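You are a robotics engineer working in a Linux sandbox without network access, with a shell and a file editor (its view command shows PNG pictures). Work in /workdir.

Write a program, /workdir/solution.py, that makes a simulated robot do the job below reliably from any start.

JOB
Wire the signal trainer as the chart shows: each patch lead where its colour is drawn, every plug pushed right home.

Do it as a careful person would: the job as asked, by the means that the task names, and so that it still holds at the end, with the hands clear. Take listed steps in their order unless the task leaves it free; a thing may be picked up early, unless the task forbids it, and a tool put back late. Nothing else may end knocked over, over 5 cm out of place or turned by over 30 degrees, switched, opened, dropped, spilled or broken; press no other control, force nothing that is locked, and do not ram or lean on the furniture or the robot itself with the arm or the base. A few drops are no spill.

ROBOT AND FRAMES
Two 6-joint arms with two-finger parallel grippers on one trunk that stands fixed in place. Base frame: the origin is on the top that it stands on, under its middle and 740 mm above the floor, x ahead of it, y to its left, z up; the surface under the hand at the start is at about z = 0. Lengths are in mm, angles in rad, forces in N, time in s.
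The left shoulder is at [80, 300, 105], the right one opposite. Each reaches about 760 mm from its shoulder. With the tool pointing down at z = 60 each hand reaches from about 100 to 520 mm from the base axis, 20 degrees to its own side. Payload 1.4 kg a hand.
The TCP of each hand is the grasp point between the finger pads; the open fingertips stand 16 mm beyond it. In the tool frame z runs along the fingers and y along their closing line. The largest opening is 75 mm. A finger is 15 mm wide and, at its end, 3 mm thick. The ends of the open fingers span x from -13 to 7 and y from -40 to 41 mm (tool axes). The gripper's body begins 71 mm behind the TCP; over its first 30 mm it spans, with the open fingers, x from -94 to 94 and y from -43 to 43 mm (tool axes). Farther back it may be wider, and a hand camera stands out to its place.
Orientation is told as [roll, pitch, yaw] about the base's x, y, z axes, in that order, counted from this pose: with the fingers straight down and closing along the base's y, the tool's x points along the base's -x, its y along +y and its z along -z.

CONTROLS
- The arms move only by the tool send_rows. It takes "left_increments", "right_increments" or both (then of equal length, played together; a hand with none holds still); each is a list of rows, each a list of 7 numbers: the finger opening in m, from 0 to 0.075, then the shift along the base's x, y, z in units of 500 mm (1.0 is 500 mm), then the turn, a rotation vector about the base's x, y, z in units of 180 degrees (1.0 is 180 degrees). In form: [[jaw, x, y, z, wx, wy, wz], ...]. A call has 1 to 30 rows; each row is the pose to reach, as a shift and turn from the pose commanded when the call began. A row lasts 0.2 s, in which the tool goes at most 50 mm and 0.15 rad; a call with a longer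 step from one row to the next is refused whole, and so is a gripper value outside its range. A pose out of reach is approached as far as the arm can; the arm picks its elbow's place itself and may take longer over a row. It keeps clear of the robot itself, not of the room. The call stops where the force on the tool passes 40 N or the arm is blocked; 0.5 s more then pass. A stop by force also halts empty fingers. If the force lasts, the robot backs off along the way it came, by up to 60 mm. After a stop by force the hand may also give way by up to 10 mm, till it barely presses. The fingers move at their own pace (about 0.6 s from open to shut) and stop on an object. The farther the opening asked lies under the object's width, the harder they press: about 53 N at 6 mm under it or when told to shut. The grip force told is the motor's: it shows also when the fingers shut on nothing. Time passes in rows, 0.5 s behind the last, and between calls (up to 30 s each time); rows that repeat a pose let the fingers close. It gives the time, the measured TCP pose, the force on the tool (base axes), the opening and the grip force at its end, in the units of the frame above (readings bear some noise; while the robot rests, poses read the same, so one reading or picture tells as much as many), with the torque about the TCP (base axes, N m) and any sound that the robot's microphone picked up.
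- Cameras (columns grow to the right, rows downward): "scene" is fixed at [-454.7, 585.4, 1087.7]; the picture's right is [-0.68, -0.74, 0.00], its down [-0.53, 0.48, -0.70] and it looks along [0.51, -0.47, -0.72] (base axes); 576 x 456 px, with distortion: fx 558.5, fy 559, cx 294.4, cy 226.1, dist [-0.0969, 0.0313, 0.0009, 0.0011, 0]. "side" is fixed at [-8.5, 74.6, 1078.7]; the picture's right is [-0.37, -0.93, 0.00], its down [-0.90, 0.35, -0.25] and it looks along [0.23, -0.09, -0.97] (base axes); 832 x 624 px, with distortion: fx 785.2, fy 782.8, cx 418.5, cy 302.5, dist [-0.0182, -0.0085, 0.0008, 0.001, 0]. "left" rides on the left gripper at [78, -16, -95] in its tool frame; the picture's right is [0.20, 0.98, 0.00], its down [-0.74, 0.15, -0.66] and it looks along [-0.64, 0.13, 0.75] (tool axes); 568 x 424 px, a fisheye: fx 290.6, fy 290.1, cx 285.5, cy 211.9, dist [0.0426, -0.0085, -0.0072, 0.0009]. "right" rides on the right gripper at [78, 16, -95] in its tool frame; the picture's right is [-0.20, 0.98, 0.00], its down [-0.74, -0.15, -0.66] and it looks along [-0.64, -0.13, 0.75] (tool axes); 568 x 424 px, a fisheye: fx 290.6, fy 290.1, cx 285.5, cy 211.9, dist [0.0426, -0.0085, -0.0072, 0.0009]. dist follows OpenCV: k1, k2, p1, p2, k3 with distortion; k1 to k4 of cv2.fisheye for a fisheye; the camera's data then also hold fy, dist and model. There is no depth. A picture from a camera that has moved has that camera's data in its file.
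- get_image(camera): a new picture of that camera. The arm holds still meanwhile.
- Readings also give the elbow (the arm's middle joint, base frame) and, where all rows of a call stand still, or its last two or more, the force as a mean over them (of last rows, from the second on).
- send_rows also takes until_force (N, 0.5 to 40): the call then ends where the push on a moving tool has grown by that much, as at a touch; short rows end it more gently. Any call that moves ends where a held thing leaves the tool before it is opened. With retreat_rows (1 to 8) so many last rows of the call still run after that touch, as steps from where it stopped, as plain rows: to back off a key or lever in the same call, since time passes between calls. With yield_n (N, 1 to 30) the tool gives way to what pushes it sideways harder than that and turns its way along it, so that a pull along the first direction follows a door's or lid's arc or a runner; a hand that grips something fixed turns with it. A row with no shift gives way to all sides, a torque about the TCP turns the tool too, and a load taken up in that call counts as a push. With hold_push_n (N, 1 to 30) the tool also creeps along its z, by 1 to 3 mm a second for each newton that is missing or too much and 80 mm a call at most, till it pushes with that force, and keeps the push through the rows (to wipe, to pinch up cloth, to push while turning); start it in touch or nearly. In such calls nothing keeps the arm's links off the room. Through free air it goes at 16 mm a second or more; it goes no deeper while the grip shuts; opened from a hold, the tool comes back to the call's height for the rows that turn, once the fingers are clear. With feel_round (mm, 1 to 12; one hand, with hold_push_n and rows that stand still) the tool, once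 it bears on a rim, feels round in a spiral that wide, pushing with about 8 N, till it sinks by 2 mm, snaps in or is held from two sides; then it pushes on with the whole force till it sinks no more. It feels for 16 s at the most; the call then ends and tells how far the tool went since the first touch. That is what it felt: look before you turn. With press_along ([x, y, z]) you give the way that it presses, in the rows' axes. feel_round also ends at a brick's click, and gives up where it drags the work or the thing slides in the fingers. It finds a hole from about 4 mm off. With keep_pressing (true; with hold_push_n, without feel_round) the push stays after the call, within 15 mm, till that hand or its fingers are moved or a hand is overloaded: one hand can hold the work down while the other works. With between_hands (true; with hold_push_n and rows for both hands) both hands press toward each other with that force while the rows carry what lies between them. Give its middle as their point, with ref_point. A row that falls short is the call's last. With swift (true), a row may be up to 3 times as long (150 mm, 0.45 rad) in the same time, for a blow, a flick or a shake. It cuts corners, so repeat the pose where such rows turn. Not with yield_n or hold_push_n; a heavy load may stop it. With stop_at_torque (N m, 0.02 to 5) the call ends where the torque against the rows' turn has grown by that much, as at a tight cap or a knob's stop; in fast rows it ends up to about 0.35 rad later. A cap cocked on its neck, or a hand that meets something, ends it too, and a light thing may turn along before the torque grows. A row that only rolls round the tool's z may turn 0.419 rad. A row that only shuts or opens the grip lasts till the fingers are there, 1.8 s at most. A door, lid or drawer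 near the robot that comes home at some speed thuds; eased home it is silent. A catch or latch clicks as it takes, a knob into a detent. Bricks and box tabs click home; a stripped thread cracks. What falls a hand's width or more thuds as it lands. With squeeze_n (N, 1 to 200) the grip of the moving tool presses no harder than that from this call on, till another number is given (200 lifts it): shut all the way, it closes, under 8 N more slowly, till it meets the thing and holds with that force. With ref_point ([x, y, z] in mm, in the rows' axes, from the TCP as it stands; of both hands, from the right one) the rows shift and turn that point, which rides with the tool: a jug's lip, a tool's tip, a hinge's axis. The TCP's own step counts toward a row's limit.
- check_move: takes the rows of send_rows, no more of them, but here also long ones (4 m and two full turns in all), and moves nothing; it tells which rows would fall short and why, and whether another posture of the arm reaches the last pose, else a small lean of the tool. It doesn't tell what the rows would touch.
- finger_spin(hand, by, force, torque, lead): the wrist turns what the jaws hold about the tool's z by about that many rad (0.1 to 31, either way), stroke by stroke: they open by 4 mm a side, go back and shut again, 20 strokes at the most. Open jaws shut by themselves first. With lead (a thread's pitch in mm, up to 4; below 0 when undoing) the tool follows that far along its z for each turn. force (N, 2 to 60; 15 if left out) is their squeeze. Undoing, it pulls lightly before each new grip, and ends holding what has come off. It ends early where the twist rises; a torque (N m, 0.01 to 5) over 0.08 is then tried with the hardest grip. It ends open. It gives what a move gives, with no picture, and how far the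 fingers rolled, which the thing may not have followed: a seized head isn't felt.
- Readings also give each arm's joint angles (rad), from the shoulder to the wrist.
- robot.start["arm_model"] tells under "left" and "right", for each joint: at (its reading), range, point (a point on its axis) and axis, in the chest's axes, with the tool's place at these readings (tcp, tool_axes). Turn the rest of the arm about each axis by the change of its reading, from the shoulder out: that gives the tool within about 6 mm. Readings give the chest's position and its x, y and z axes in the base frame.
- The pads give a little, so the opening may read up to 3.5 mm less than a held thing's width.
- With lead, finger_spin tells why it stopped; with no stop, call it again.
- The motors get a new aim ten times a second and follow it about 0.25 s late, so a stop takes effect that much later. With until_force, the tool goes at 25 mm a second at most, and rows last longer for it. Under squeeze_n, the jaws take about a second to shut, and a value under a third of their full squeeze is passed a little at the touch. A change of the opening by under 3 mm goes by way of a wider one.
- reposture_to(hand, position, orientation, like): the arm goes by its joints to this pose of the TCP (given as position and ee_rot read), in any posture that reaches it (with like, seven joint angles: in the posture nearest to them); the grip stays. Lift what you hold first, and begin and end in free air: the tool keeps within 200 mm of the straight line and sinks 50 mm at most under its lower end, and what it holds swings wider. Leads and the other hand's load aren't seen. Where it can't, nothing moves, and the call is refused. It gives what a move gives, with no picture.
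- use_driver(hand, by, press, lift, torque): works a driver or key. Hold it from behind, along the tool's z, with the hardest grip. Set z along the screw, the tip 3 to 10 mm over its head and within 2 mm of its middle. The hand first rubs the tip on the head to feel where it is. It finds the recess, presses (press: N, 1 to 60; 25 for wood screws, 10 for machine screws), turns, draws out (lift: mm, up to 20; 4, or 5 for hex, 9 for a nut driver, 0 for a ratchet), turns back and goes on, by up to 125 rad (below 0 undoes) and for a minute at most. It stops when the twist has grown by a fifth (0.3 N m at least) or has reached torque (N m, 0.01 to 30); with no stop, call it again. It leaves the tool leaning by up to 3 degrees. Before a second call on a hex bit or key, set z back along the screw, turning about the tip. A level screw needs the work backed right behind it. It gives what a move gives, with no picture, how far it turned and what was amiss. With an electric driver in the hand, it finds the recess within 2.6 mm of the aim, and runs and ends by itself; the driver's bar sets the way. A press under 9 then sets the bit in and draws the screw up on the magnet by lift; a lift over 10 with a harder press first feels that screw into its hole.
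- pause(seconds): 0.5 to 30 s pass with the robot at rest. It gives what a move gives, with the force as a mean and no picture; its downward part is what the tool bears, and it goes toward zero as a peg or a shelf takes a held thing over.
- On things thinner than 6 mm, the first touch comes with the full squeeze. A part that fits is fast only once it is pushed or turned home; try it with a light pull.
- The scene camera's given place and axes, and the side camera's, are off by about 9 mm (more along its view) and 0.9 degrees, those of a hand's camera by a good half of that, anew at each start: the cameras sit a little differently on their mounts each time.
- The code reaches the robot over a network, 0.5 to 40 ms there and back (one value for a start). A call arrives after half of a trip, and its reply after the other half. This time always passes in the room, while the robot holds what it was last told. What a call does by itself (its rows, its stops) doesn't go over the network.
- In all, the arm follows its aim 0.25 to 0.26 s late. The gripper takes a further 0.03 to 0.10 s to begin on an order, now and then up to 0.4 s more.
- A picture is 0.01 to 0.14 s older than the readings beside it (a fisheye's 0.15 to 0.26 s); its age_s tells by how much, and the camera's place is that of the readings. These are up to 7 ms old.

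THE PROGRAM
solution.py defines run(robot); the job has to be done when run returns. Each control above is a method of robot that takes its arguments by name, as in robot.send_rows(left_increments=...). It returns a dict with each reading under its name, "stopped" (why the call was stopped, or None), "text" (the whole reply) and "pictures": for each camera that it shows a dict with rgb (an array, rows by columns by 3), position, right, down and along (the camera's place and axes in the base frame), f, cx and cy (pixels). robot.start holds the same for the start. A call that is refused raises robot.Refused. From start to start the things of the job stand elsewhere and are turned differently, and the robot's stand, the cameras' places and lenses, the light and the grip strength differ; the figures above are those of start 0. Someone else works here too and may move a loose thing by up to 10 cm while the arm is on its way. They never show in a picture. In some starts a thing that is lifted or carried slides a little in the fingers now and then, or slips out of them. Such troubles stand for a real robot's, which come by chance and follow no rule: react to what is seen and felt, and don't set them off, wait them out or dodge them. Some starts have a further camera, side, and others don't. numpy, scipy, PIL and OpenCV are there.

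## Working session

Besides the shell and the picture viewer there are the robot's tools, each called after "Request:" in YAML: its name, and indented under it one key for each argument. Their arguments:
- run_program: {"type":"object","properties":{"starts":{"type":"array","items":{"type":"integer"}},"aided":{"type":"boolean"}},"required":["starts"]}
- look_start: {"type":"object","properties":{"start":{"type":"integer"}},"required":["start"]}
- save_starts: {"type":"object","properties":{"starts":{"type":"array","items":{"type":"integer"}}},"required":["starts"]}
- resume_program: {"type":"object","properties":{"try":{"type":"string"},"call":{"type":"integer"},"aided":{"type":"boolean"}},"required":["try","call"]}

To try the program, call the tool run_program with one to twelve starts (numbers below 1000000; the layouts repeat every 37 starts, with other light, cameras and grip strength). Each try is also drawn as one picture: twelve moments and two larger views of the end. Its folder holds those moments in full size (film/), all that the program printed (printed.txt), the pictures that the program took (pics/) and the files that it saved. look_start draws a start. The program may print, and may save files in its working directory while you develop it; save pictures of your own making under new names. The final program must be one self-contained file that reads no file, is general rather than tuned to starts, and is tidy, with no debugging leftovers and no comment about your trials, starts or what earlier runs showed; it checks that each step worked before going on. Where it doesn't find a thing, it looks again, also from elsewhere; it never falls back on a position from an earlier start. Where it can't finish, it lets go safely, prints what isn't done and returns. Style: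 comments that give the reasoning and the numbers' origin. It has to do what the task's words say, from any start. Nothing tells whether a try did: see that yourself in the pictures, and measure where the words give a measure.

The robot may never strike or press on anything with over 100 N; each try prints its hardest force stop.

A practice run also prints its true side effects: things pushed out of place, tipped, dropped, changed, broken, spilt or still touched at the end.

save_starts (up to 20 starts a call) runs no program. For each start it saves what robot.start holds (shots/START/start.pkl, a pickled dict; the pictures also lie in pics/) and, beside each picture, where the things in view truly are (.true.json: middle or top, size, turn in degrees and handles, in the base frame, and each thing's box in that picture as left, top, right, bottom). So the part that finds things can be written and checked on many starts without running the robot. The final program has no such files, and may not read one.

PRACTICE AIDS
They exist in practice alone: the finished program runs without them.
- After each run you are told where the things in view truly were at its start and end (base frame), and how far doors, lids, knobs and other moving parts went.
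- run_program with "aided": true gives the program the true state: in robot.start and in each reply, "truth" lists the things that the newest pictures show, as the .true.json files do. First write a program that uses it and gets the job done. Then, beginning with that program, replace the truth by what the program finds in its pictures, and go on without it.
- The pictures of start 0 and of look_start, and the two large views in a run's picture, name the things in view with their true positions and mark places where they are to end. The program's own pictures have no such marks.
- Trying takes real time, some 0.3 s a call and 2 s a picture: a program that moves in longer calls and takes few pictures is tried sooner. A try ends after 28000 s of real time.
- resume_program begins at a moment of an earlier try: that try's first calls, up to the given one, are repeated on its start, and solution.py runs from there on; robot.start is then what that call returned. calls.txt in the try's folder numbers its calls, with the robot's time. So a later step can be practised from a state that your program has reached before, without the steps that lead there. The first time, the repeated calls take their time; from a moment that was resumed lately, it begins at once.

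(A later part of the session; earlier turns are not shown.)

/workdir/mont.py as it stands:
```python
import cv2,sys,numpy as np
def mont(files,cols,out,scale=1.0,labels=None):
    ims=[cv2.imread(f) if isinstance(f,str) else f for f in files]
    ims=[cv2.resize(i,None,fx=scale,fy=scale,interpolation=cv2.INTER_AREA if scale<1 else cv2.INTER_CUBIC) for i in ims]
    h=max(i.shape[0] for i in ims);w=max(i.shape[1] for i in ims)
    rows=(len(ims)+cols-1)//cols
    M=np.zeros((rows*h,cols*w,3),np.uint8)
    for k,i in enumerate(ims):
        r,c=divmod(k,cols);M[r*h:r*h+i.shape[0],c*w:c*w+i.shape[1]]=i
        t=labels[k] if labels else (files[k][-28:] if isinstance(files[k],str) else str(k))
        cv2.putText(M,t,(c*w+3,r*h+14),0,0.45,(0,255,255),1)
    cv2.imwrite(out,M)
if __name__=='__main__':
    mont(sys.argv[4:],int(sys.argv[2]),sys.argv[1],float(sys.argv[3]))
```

View /workdir/v/a.png

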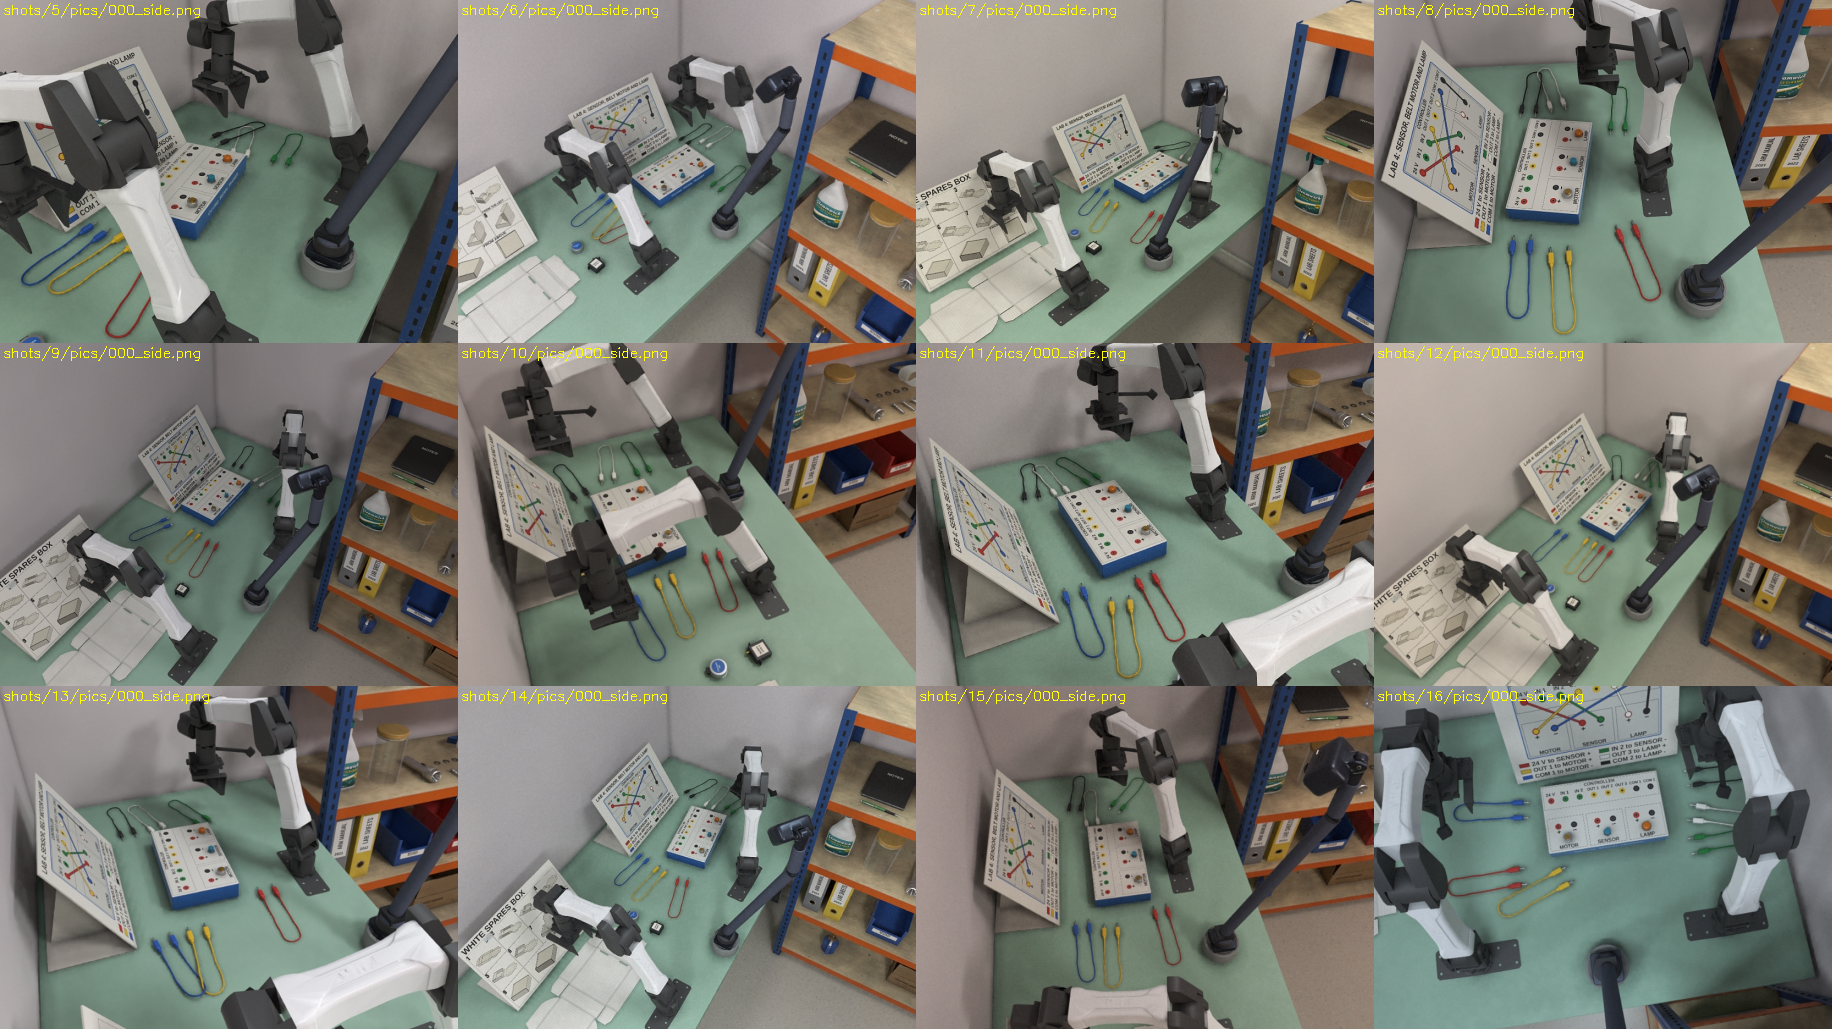

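View /workdir/v/b.png

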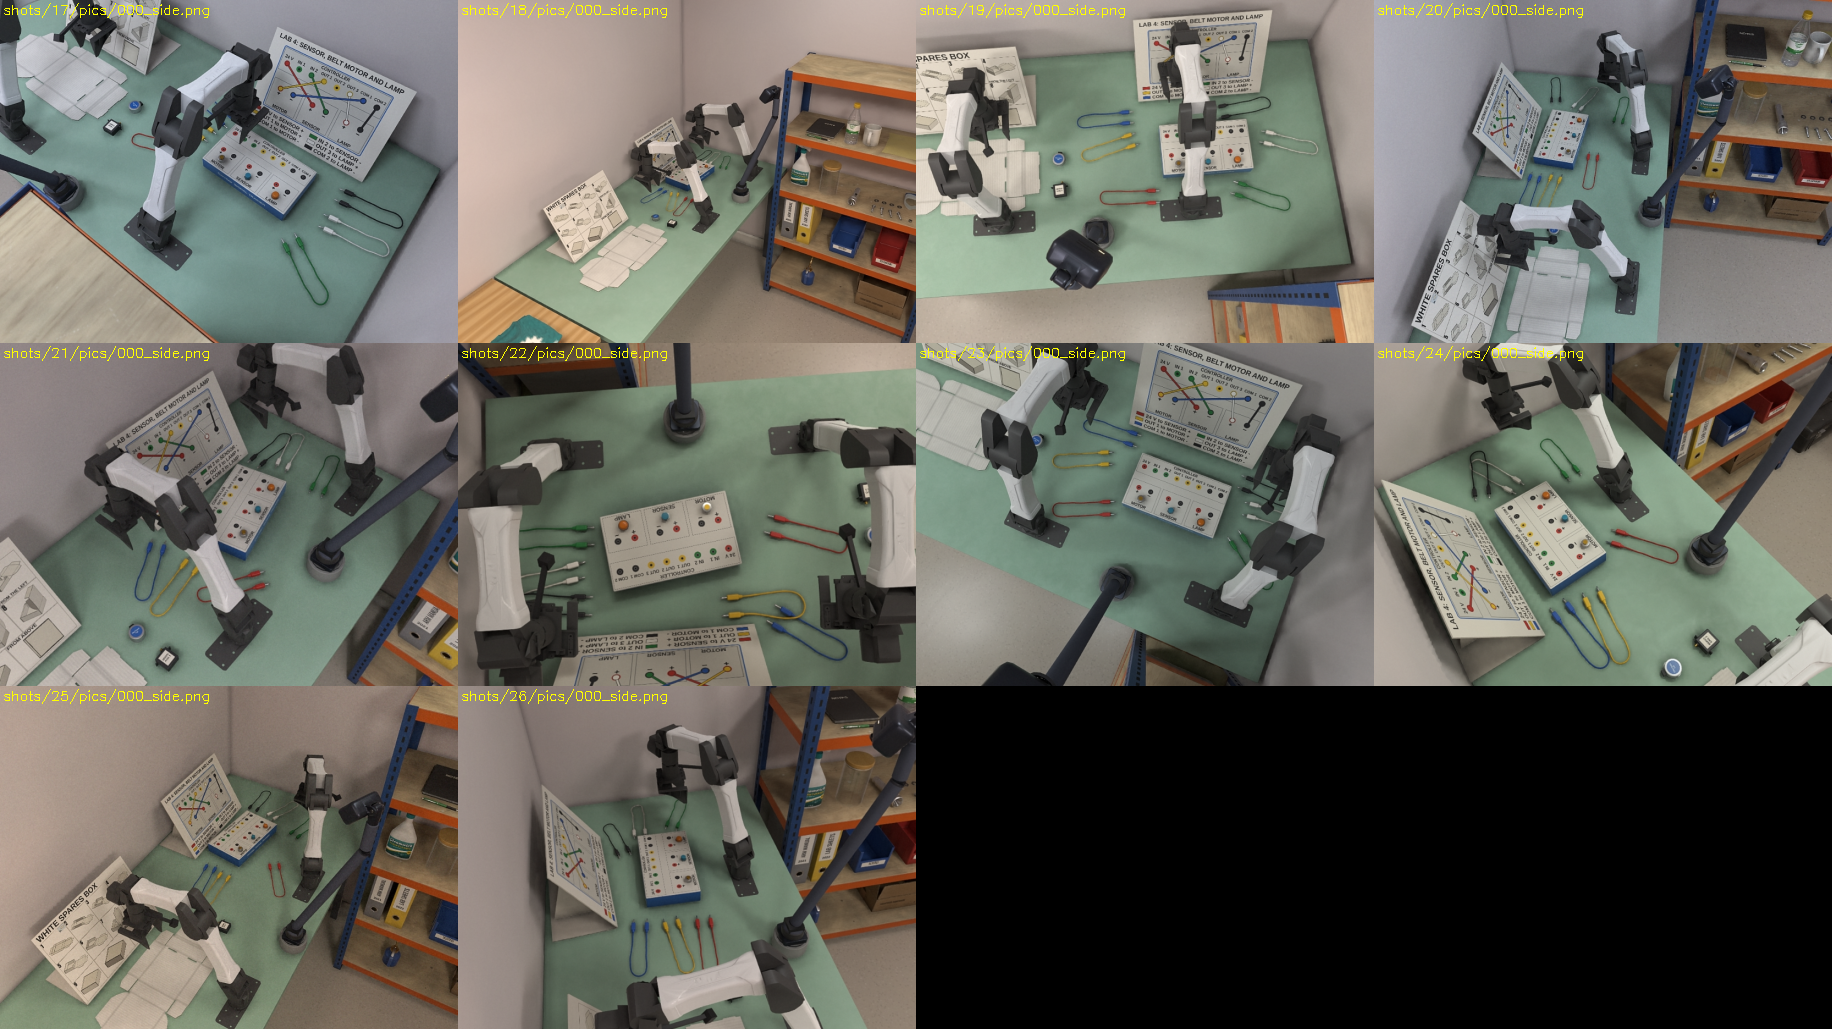

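```bash
cd /workdir; python3 - <<'E'
import cv2,numpy as np
from mont import mont
def crop(f,x0,y0,x1,y1,s):
    i=cv2.imread(f)[y0:y1,x0:x1]; i=(255*(i/255.)**0.55).astype(np.uint8)
    return cv2.resize(i,None,fx=s,fy=s,interpolation=cv2.INTER_CUBIC)
mont([crop('shots/11/pics/000_side.png',270,0,470,200,3),crop('shots/10/pics/000_side.png',60,20,280,220,3),crop('shots/4/pics/000_side.png',0,40,200,240,3),
crop('shots/23/pics/000_side.png',200,0,400,200,3),crop('shots/5/pics/000_side.png',320,20,520,220,3),crop('shots/22/pics/000_side.png',620,330,830,600,2.2)],3,'v/a.png')
E
```

```text
(no output)
```

View /workdir/v/a.png

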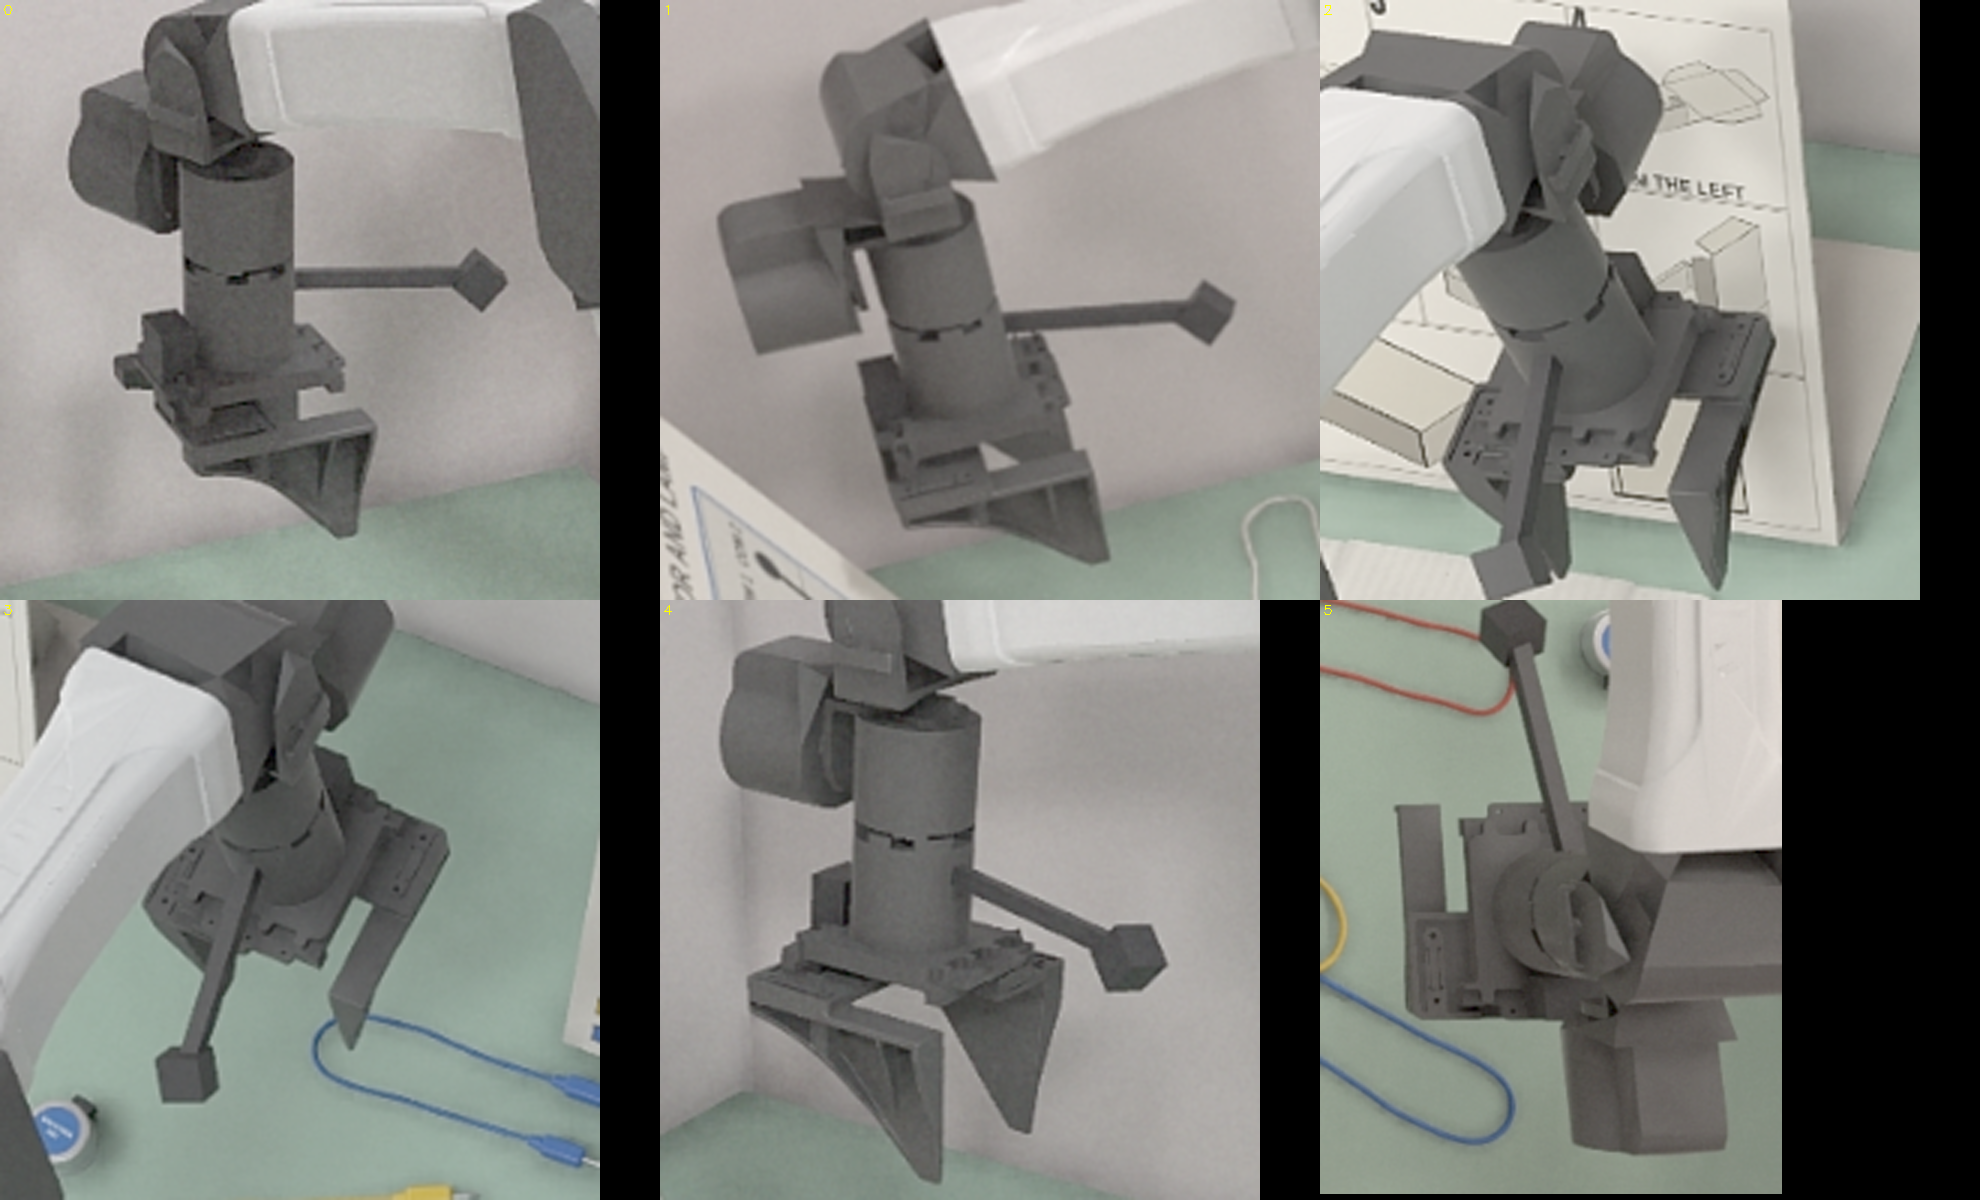

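```bash
cd /workdir; cat > lib.py <<'E'
import numpy as np, cv2, pickle, os
from scipy.spatial.transform import Rotation as Rot
np.set_printoptions(precision=2,suppress=True,linewidth=160)
DOWN=np.diag([-1.,1.,-1.])
def rv(v): return Rot.from_rotvec(np.asarray(v,float)).as_matrix()
def logr(R): return Rot.from_matrix(R).as_rotvec()
def Rz(a): return rv([0,0,a])
def Ry(a): return rv([0,a,0])
def Rx(a): return rv([a,0,0])
def pose(r,h): return np.array(r[h+'_position'],float), Rot.from_euler('xyz',r[h+'_ee_rot']).as_matrix()@DOWN
class Kin:
    def __init__(s,start,h):
        m=start['arm_model'][h]; k=[0,1,3,4,5,6]; c=np.array(start['chest position'])
        s.at=np.array(m['at'])[k]; s.rng=np.array(m['range'])[k]; s.pt=np.array(m['point'])[k]+c
        s.ax=np.array(m['axis'])[k]; s.ax/=np.linalg.norm(s.ax,axis=1)[:,None]
        s.tcp=np.array(m['tcp'])+c; s.R=Rot.from_matrix(np.array(m['tool_axes']).T).as_matrix(); s.k=k
    def fk(s,q,full=False):
        R=np.eye(3);t=np.zeros(3);P=[];A=[]
        for i in range(6):
            P.append(R@s.pt[i]+t);A.append(R@s.ax[i])
            Q=rv(s.ax[i]*(q[i]-s.at[i])); t=R@(s.pt[i]-Q@s.pt[i])+t; R=R@Q
        if full: return R@s.tcp+t,R@s.R,np.array(P),np.array(A)
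        return R@s.tcp+t,R@s.R
    def ik(s,p,R,q0=None):
        q=np.array(s.at if q0 is None else q0,float)
        for _ in range(60):
            pp,RR,P,A=s.fk(q,True)
            e=np.r_[p-pp,200*logr(R@RR.T)]
            if np.abs(e).max()<0.05: break
            J=np.vstack([np.cross(A,pp-P).T,200*A.T])
            d=np.linalg.solve(J.T@J+25*np.eye(6),J.T@e); d*=min(1,0.4/np.abs(d).max())
            q=np.clip(q+d,s.rng[:,0],s.rng[:,1])
        return q,np.linalg.norm(e),np.minimum(q-s.rng[:,0],s.rng[:,1]-q).min()
class Bot:
    def __init__(s,robot):
        s.r=robot; s.last=robot.start; s.jaw={h:s.last[h+'_width']/1000 for h in('left','right')}; s.n=0; s.log=[]
    def pose(s,h): return pose(s.last,h)
    def rel(s,h,d=(0,0,0),w=(0,0,0),jaw=None,step=40,astep=0.13,hold=0,**kw):
        d=np.array(d,float);w=np.array(w,float)
        if jaw is not None: s.jaw[h]=jaw/1000
        n=max(1,int(np.ceil(max(np.linalg.norm(d)/step,np.linalg.norm(w)/astep))))
        rows=[[s.jaw[h],*(d*k/n/500),*(w*k/n/np.pi)] for k in list(range(1,n+1))+[n]*hold]
        s.last=s.r.send_rows(**{h+'_increments':[[float(x) for x in r] for r in rows]},**kw)
        if s.last['stopped']: print('  stopped:',s.last['stopped'])
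        return s.last
    def to(s,h,p,R,**kw):
        p0,R0=s.pose(h); return s.rel(h,np.array(p)-p0,logr(R@R0.T),**kw)
    def show(s,h,tag=''):
        r=s.last; print(tag,'t',r['time'],r[h+'_position'],r[h+'_ee_rot'],'F',r[h+'_force'],'w',r[h+'_width'],r[h+'_finger_force'],'q',r[h+'_joint angles'])
    def pic(s,c,tag=''):
        r=s.r.get_image(camera=c); p=r['pictures'][c]
        s.log.append((tag,c,{k:v for k,v in r.items() if k not in('pictures','text')},p,{k:v for k,v in s.last.items() if k not in('pictures','text')}))
        return p
    def save(s,f='log.pkl'): pickle.dump(s.log,open(f,'wb'))
E
cat > solution.py <<'E'
import os,sys
print(os.getcwd(),os.listdir('.'))
sys.path.insert(0,'/workdir')
from lib import *
def run(robot):
    b=Bot(robot); h='right'
    print([a for a in dir(robot) if not a.startswith('_')])
    r=b.rel(h,(0,0,60)); print(r['text']); print(r.keys(), list(r['pictures']))
    r=robot.get_image(camera='right'); print(r['text']); print(r.keys())
    for p,yaw,pitch in [((350,-60,150),0.6,0),((340,-60,120),0,0),((330,-60,90),0,0),((330,-60,120),0,0.15),((300,-60,130),1.2,0),((300,-120,130),1.6,0),((330,-60,130),-0.6,0),((330,-60,100),0.6,-0.6),((420,-60,150),0,-0.6),((370,-270,50),0,0),((370,-270,60),1.57,0)]:
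        R=Rz(yaw)@Ry(pitch)@DOWN
        if p[2]<70: b.to(h,(p[0],p[1],130),R)
        b.to(h,p,R); b.show(h,f'{p} {yaw} {pitch}'); b.to(h,p,R,hold=1); b.show(h); b.pic(h)
    b.save()
E
```

```text
(no output)
```

Request:
run_program:
  starts: [0]
  aided: true

```text
start 0: the program ran to its end; ended at 34 s after 37 calls; force stops 0; side effects: none; picture: runs/003_start0/film.png
truly, at the start (base frame, mm): red patch lead middle [176.0, 173.0, 3.0]; red banana plug middle [140.0, 76.0, 6.0], turned -105.0 degrees; red banana plug middle [179.0, 69.0, 6.0], turned -107.0 degrees; green patch lead middle [174.0, -263.0, 3.0]; green banana plug middle [128.0, -171.0, 6.0], turned -65.0 degrees; green banana plug middle [166.0, -160.0, 6.0], turned -74.0 degrees; yellow patch lead middle [316.0, 271.0, 3.0]; yellow banana plug middle [323.0, 168.0, 6.0], turned -59.0 degrees; yellow banana plug middle [362.0, 178.0, 6.0], turned -78.0 degrees; white patch lead middle [393.0, -386.0, 4.0]; white banana plug middle [339.0, -294.0, 6.0], turned -90.0 degrees; white banana plug middle [378.0, -286.0, 6.0], turned 125.0 degrees; blue patch lead middle [456.0, 305.0, 3.0]; blue banana plug middle [407.0, 214.0, 6.0], turned -110.0 degrees; blue banana plug middle [445.0, 202.0, 6.0], turned -102.0 degrees; black patch lead middle [447.0, -365.0, 4.0]
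truly, at the end (base frame, mm): red patch lead middle [176.0, 173.0, 3.0]; red banana plug middle [140.0, 76.0, 6.0], turned -105.0 degrees; red banana plug middle [179.0, 69.0, 6.0], turned -107.0 degrees; green patch lead middle [174.0, -263.0, 3.0]; green banana plug middle [128.0, -171.0, 6.0], turned -65.0 degrees; green banana plug middle [166.0, -160.0, 6.0], turned -74.0 degrees; yellow patch lead middle [316.0, 271.0, 3.0]; yellow banana plug middle [323.0, 168.0, 6.0], turned -59.0 degrees; yellow banana plug middle [362.0, 178.0, 6.0], turned -78.0 degrees; white patch lead middle [393.0, -386.0, 4.0]; white banana plug middle [339.0, -294.0, 6.0], turned -90.0 degrees; white banana plug middle [378.0, -286.0, 6.0], turned 125.0 degrees; blue patch lead middle [456.0, 305.0, 3.0]; blue banana plug middle [407.0, 214.0, 6.0], turned -110.0 degrees; blue banana plug middle [445.0, 202.0, 6.0], turned -102.0 degrees; black patch lead middle [447.0, -365.0, 4.0]
.3] w 75.0 0.0 q [0.654, 0.536, 0.0, 1.342, 1.332, 1.574, 0.668]
 t 7.4 [333.6, -56.0, 91.9] [0.016, -0.024, -0.012] F [6.0, 4.1, 1.3] w 75.0 0.1 q [0.654, 0.476, 0.0, 1.361, 1.276, 1.573, 0.667]
(330, -60, 120) 0 0.15 t 8.3 [334.3, -54.9, 122.1] [0.023, 0.063, 0.012] F [-7.9, -5.5, -4.9] w 75.0 0.1 q [0.634, 0.562, 0.0, 1.126, 1.491, 1.515, 0.623]
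 t 9.0 [328.5, -58.5, 123.3] [0.012, 0.093, 0.012] F [-8.1, -3.7, -3.5] w 75.0 0.1 q [0.632, 0.564, 0.0, 1.126, 1.522, 1.506, 0.618]
(300, -60, 130) 1.2 0 t 11.6 [300.6, -60.3, 121.7] [0.026, 0.046, 1.157] F [6.8, 5.8, 3.6] w 75.0 0.0 q [0.822, 0.48, 0.0, 1.248, 1.464, 1.562, -0.335]
 t 12.5 [301.6, -61.4, 132.4] [-0.003, -0.006, 1.224] F [6.1, 4.4, 2.6] w 75.0 0.1 q [0.829, 0.419, 0.0, 1.286, 1.429, 1.573, -0.394]
(300, -120, 130) 1.6 0 t 13.6 [296.1, -120.0, 130.3] [0.002, 0.002, 1.577] F [4.3, 4.8, 3.1] w 75.0 0.0 q [0.759, 0.204, 0.0, 1.578, 1.361, 1.571, -0.819]
 t 14.6 [300.4, -118.9, 129.3] [-0.003, -0.003, 1.641] F [1.2, 3.7, 1.2] w 75.0 0.1 q [0.759, 0.204, 0.0, 1.581, 1.351, 1.571, -0.883]
(330, -60, 130) -0.6 0 t 18.7 [330.6, -58.7, 135.7] [-0.003, -0.014, -0.546] F [-3.8, -2.4, -2.1] w 75.0 0.0 q [0.623, 0.415, 0.0, 1.278, 1.447, 1.585, 1.169]
 t 19.6 [330.3, -61.4, 129.8] [-0.023, -0.005, -0.63] F [4.2, 4.2, 2.8] w 75.0 0.0 q [0.613, 0.414, 0.0, 1.304, 1.443, 1.583, 1.244]
(330, -60, 100) 0.6 -0.6 t 22.4 [331.9, -67.1, 91.7] [0.019, -0.55, 0.524] F [5.7, 3.3, 1.6] w 75.0 0.0 q [0.728, 0.012, 0.0, 1.997, 0.588, 1.656, 0.175]
 t 23.3 [331.4, -56.7, 103.1] [-0.007, -0.628, 0.628] F [5.1, 4.1, 2.1] w 75.0 0.0 q [0.756, -0.031, 0.0, 2.023, 0.527, 1.653, 0.105]
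(420, -60, 150) 0 -0.6 t 24.8 [418.9, -48.1, 157.1] [0.038, -0.639, 0.054] F [-5.2, -3.9, -3.7] w 75.0 0.1 q [0.686, 0.274, 0.0, 1.457, 0.852, 1.897, 0.524]
 t 25.8 [415.0, -64.1, 146.0] [-0.016, -0.574, -0.008] F [-6.7, -4.2, -4.3] w 75.0 0.0 q [0.67, 0.311, 0.0, 1.424, 0.951, 1.934, 0.599]
(370, -270, 50) 0 0 t 28.6 [369.3, -268.9, 59.0] [0.002, 0.032, 0.017] F [0.0, 0.9, 2.5] w 75.0 0.1 q [0.089, 0.372, 0.0, 1.651, 1.15, 1.567, 0.07]
 t 29.5 [372.6, -268.5, 43.9] [0.009, 0.003, 0.019] F [3.6, 1.6, 1.5] w 75.0 0.0 q [0.087, 0.37, 0.0, 1.71, 1.065, 1.562, 0.068]
(370, -270, 60) 1.57 0 t 33.4 [365.7, -269.9, 69.6] [0.016, -0.002, 1.599] F [4.5, 0.0, 2.0] w 75.0 0.1 q [0.236, 0.194, 0.0, 1.834, 1.129, 1.566, -1.363]
 t 34.3 [376.0, -267.3, 61.8] [-0.033, -0.012, 1.601] F [4.0, -0.4, 1.8] w 75.0 0.0 q [0.236, 0.194, 0.0, 1.864, 1.049, 1.566, -1.365]
```

```bash
cd /workdir; ls runs/003_start0 runs/003_start0/pics; head -c 3500 runs/003_start0/printed.txt; python3 mont.py v/a.png 3 1 $(ls runs/003_start0/pics/*.png | tail -11 | head -9)
```

```text
runs/003_start0:
calls.txt
film
film.png
log.pkl
pics
printed.txt
solution.py

runs/003_start0/pics:
000_left.json
000_left.png
000_right.json
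000_right.png
000_scene.json
000_scene.png
000_side.json
000_side.png
002_right.json
002_right.png
005_right.json
005_right.png
009_right.json
009_right.png
012_right.json
012_right.png
015_right.json
015_right.png
019_right.json
019_right.png
022_right.json
022_right.png
026_right.json
026_right.png
029_right.json
029_right.png
033_right.json
033_right.png
037_right.json
037_right.png
042_right.json
042_right.png
/workdir/runs/003_start0 ['.link', 'solution.py', 'printed.txt', 'pics']
['Refused', 'start']
time: 1.2
left_position: [397.0, 292.4, 113.3]
left_ee_rot: [-0.016, 0.012, 0.007]
left_force: [-0.2, 0.6, 0.0]
left_ft_torque: [-0.03, 0.03, -0.01]
left_width: 75.0
left_finger_force: 0.1
left_joint angles: [0.012, 0.436, 0.0, 1.34, 1.377, 1.555, 0.019]
left_elbow: [192.0, 298.0, 344.0]
right_position: [397.6, -292.8, 148.9]
right_ee_rot: [0.014, 0.009, -0.002]
right_force: [-5.1, -0.5, -3.2]
right_ft_torque: [0.03, -0.06, 0.03]
right_width: 75.0
right_finger_force: 0.1
right_joint angles: [0.012, 0.454, 0.0, 1.173, 1.524, 1.557, 0.016]
right_elbow: [196.1, -297.9, 341.9]
right hand out of reach, approached as far as the arm can: row 2 (row 2: joint 4 at its end (1 is at the shoulder); short by 32.0 mm and 0.0 rad)
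right joints allow a turn about the tool's z of: [2.094, -2.094]
chest position: [0.1, -0.0, 104.9]
chest axes: [[1.0, 0.0, 0.0], [0.0, 1.0, 0.0], [0.0, 0.0, 1.0]]
dict_keys(['stopped', 'text', 'time', 'left_position', 'left_ee_rot', 'left_force', 'left_ft_torque', 'left_width', 'left_finger_force', 'left_joint angles', 'left_elbow', 'right_position', 'right_ee_rot', 'right_force', 'right_ft_torque', 'right_width', 'right_finger_force', 'right_joint angles', 'right_elbow', 'right hand out of reach, approached as far as the arm can', "right joints allow a turn about the tool's z of", 'chest position', 'chest axes', 'truth', 'pictures']) []
taken
dict_keys(['stopped', 'text', 'taken', 'truth', 'pictures'])
(350, -60, 150) 0.6 0 t 2.7 [354.5, -119.5, 149.5] [0.016, -0.007, 0.459] F [-8.3, -5.1, -5.6] w 75.0 0.1 q [0.532, 0.471, 0.0, 1.14, 1.522, 1.555, 0.073]
 t 3.4 [354.1, -113.8, 148.3] [0.017, -0.007, 0.471] F [-7.9, -5.7, -4.8] w 75.0 0.2 q [0.546, 0.483, 0.0, 1.127, 1.522, 1.555, 0.075]
(340, -60, 120) 0 0 t 4.8 [342.8, -62.6, 127.9] [0.001, 0.002, 0.036] F [-1.4, -1.3, 0.6] w 75.0 0.1 q [0.63, 0.538, 0.0, 1.129, 1.475, 1.569, 0.595]
 t 5.7 [341.5, -56.6, 116.4] [0.0, 0.003, -0.028] F [3.3, 1.6, 2.7] w 75.0 0.1 q [0.639, 0.539, 0.0, 1.173, 1.431, 1.567, 0.667]
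(330, -60, 90) 0 0 t 6.4 [325.6, -62.3, 77.8] [-0.045, 0.052, -0.014] F [7.5, 4.1, -0.3] w 75.0 0.0 q [0.654, 0.536, 0.0, 1.342, 1.332, 1.574, 0.668]
 t 7.4 [333.6, -56.0, 91.9] [0.016, -0.024, -0.012] F [6.0, 4.1, 1.3] w 75.0 0.1 q [0.654, 0.476, 0.0, 1.361, 1.276, 1.573, 0.667]
(330, -60, 120) 0 0.15 t 8.3 [334.3, -54.9, 122.1] [0.023, 0.063, 0.012] F [-7.9, -5.5, -4.9] w 75.0 0.1 q [0.634, 0.562, 0.0, 1.126, 1.491, 1.515, 0.623]
 t 9.0 [328.5, -58.5, 123.3] [0.012, 0.093, 0.012] F [-8.1, -3.7, -3.5] w 75.0 0.1 q [0.632, 0.564, 0.0, 1.126, 1.522, 1.506, 0.618]
(300, -60, 130) 1.2 0 t 11.6 [300.6, -60.3, 121.7] [0.026, 0.046, 1.157] F [6.8, 5.8, 3.6] w 75.0 0.0 q [0.822, 0.48, 0.0, 1.248, 1.464, 1.562, -0.335]
 t 12.5 [301.6, -61.4, 132.4] [-0.003, -0.006, 1.224] F [6.1, 4.4, 2.6] w 75.0 0.1 q [0.829, 0.419, 0.0, 1.286, 1.429, 1.573, -0.394]
(300, -120, 130) 1.6 0 t 13.6 [296.1, -120.0, 130.3] [0.002, 0.002, 1.577] F [4.3, 4.8, 3.1] w 75.0 0.0 q [0.759, 0.204, 0.0, 1.578, 1.361, 1.571, -0.819]
 t 14.6 [300.4, -118.9, 129.3] [-0.003, -0.003, 1.641] F [1.2, 3.7, 1.2] w 75.0 0.1 q [0.759, 0.204, 0.0, 1.581, 1.351, 1.571, -0.883]
(330, -60, 130) -0.6 0 t 18.7 [330.6, -58.7, 135.7] [-0.003, -0.014, -0.546] F [-3.8, -2.4, -2.1] w 75.0 0.0 q [0.623, 0.415, 0.0, 1.278, 1.447, 1.585, 1.169]
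 t 19.6 [330.3, -61.4, 129.8] [-0.023, -0.005, -0.63] F [4.2, 4.2, 2.8] w 75.0 0.0 q [0.613, 
```

View /workdir/v/a.png

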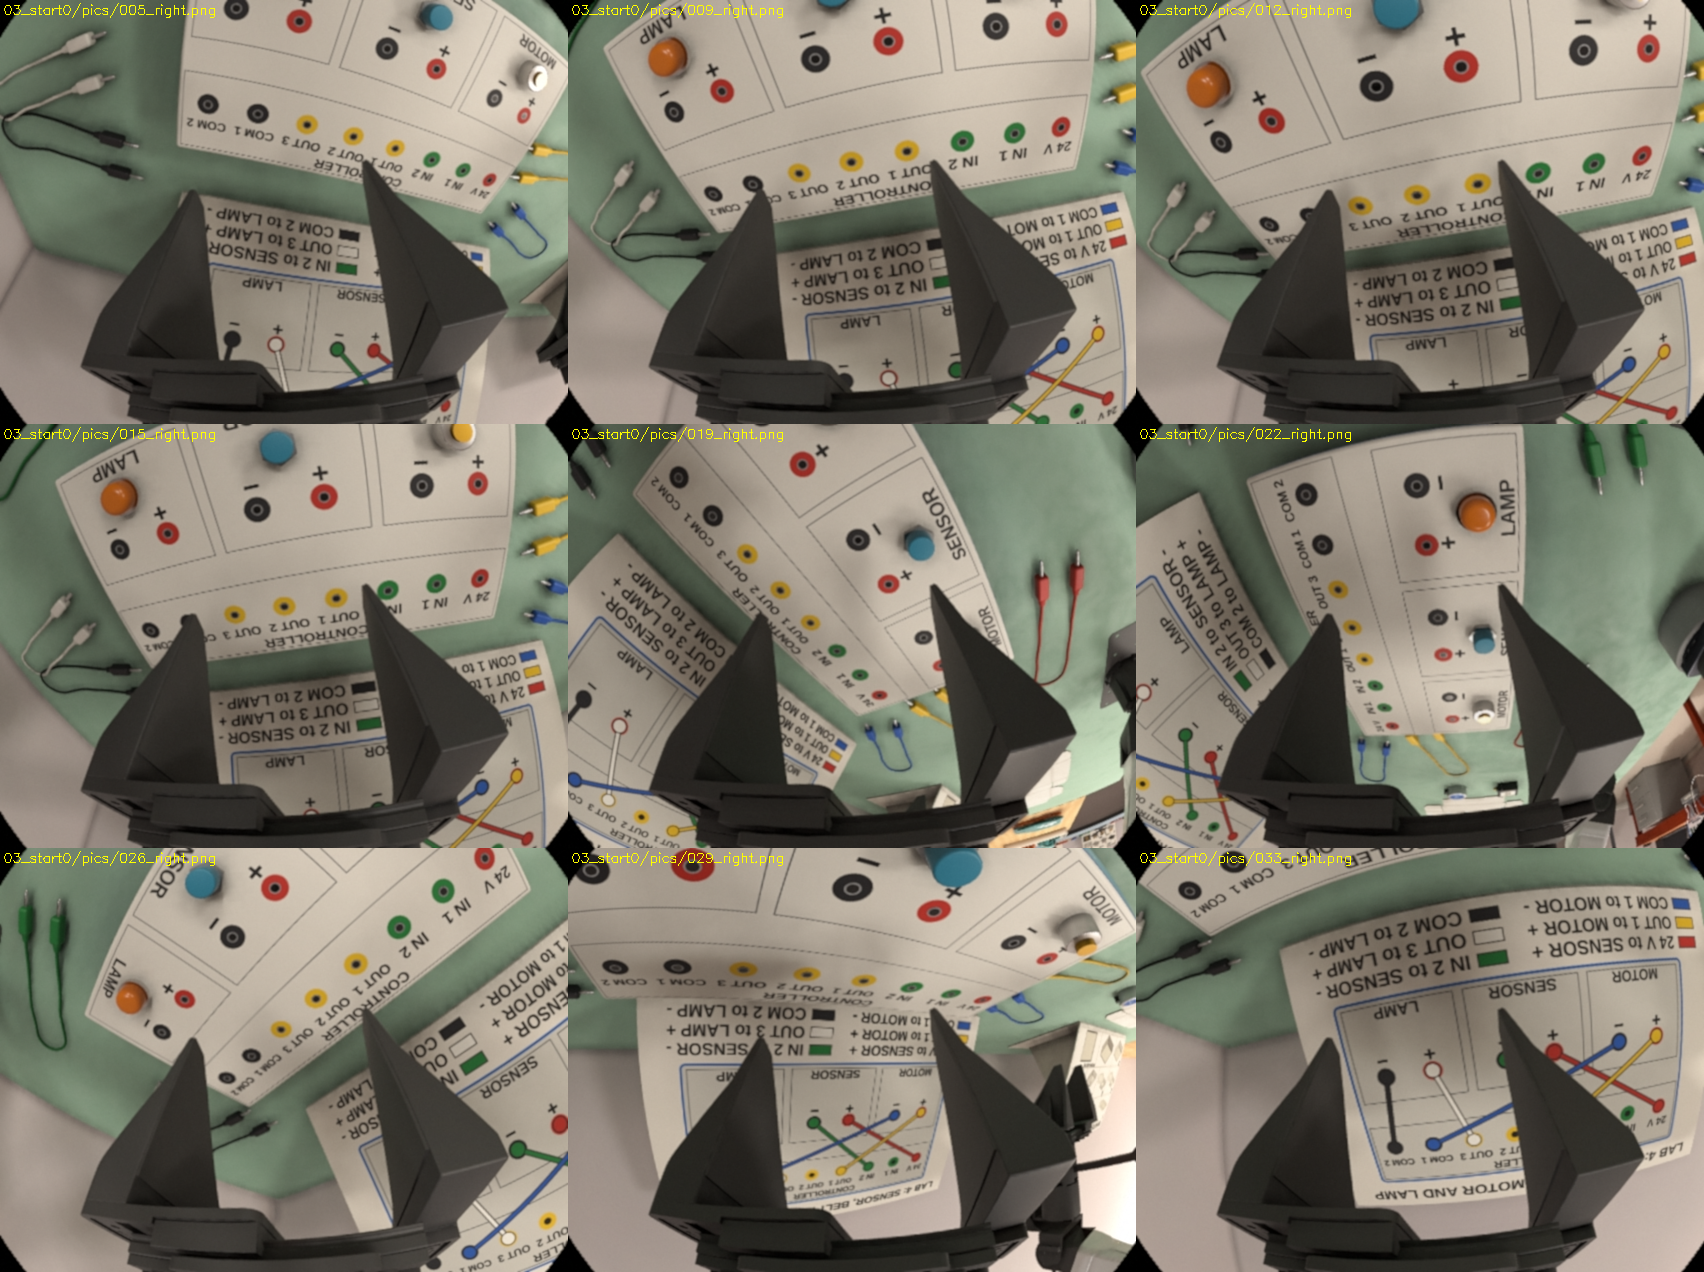

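```bash
cd /workdir; python3 mont.py v/a.png 2 1.6 runs/003_start0/pics/037_right.png runs/003_start0/pics/042_right.png; cat runs/003_start0/calls.txt | head -12
```

```text
1 1.2 s send_rows
2 1.2 s get_image
3 2.7 s send_rows
4 3.4 s send_rows
5 3.4 s get_image
6 4.8 s send_rows
7 5.7 s send_rows
8 5.7 s get_image
9 6.4 s send_rows
10 7.4 s send_rows
11 7.4 s get_image
12 8.3 s send_rows
```

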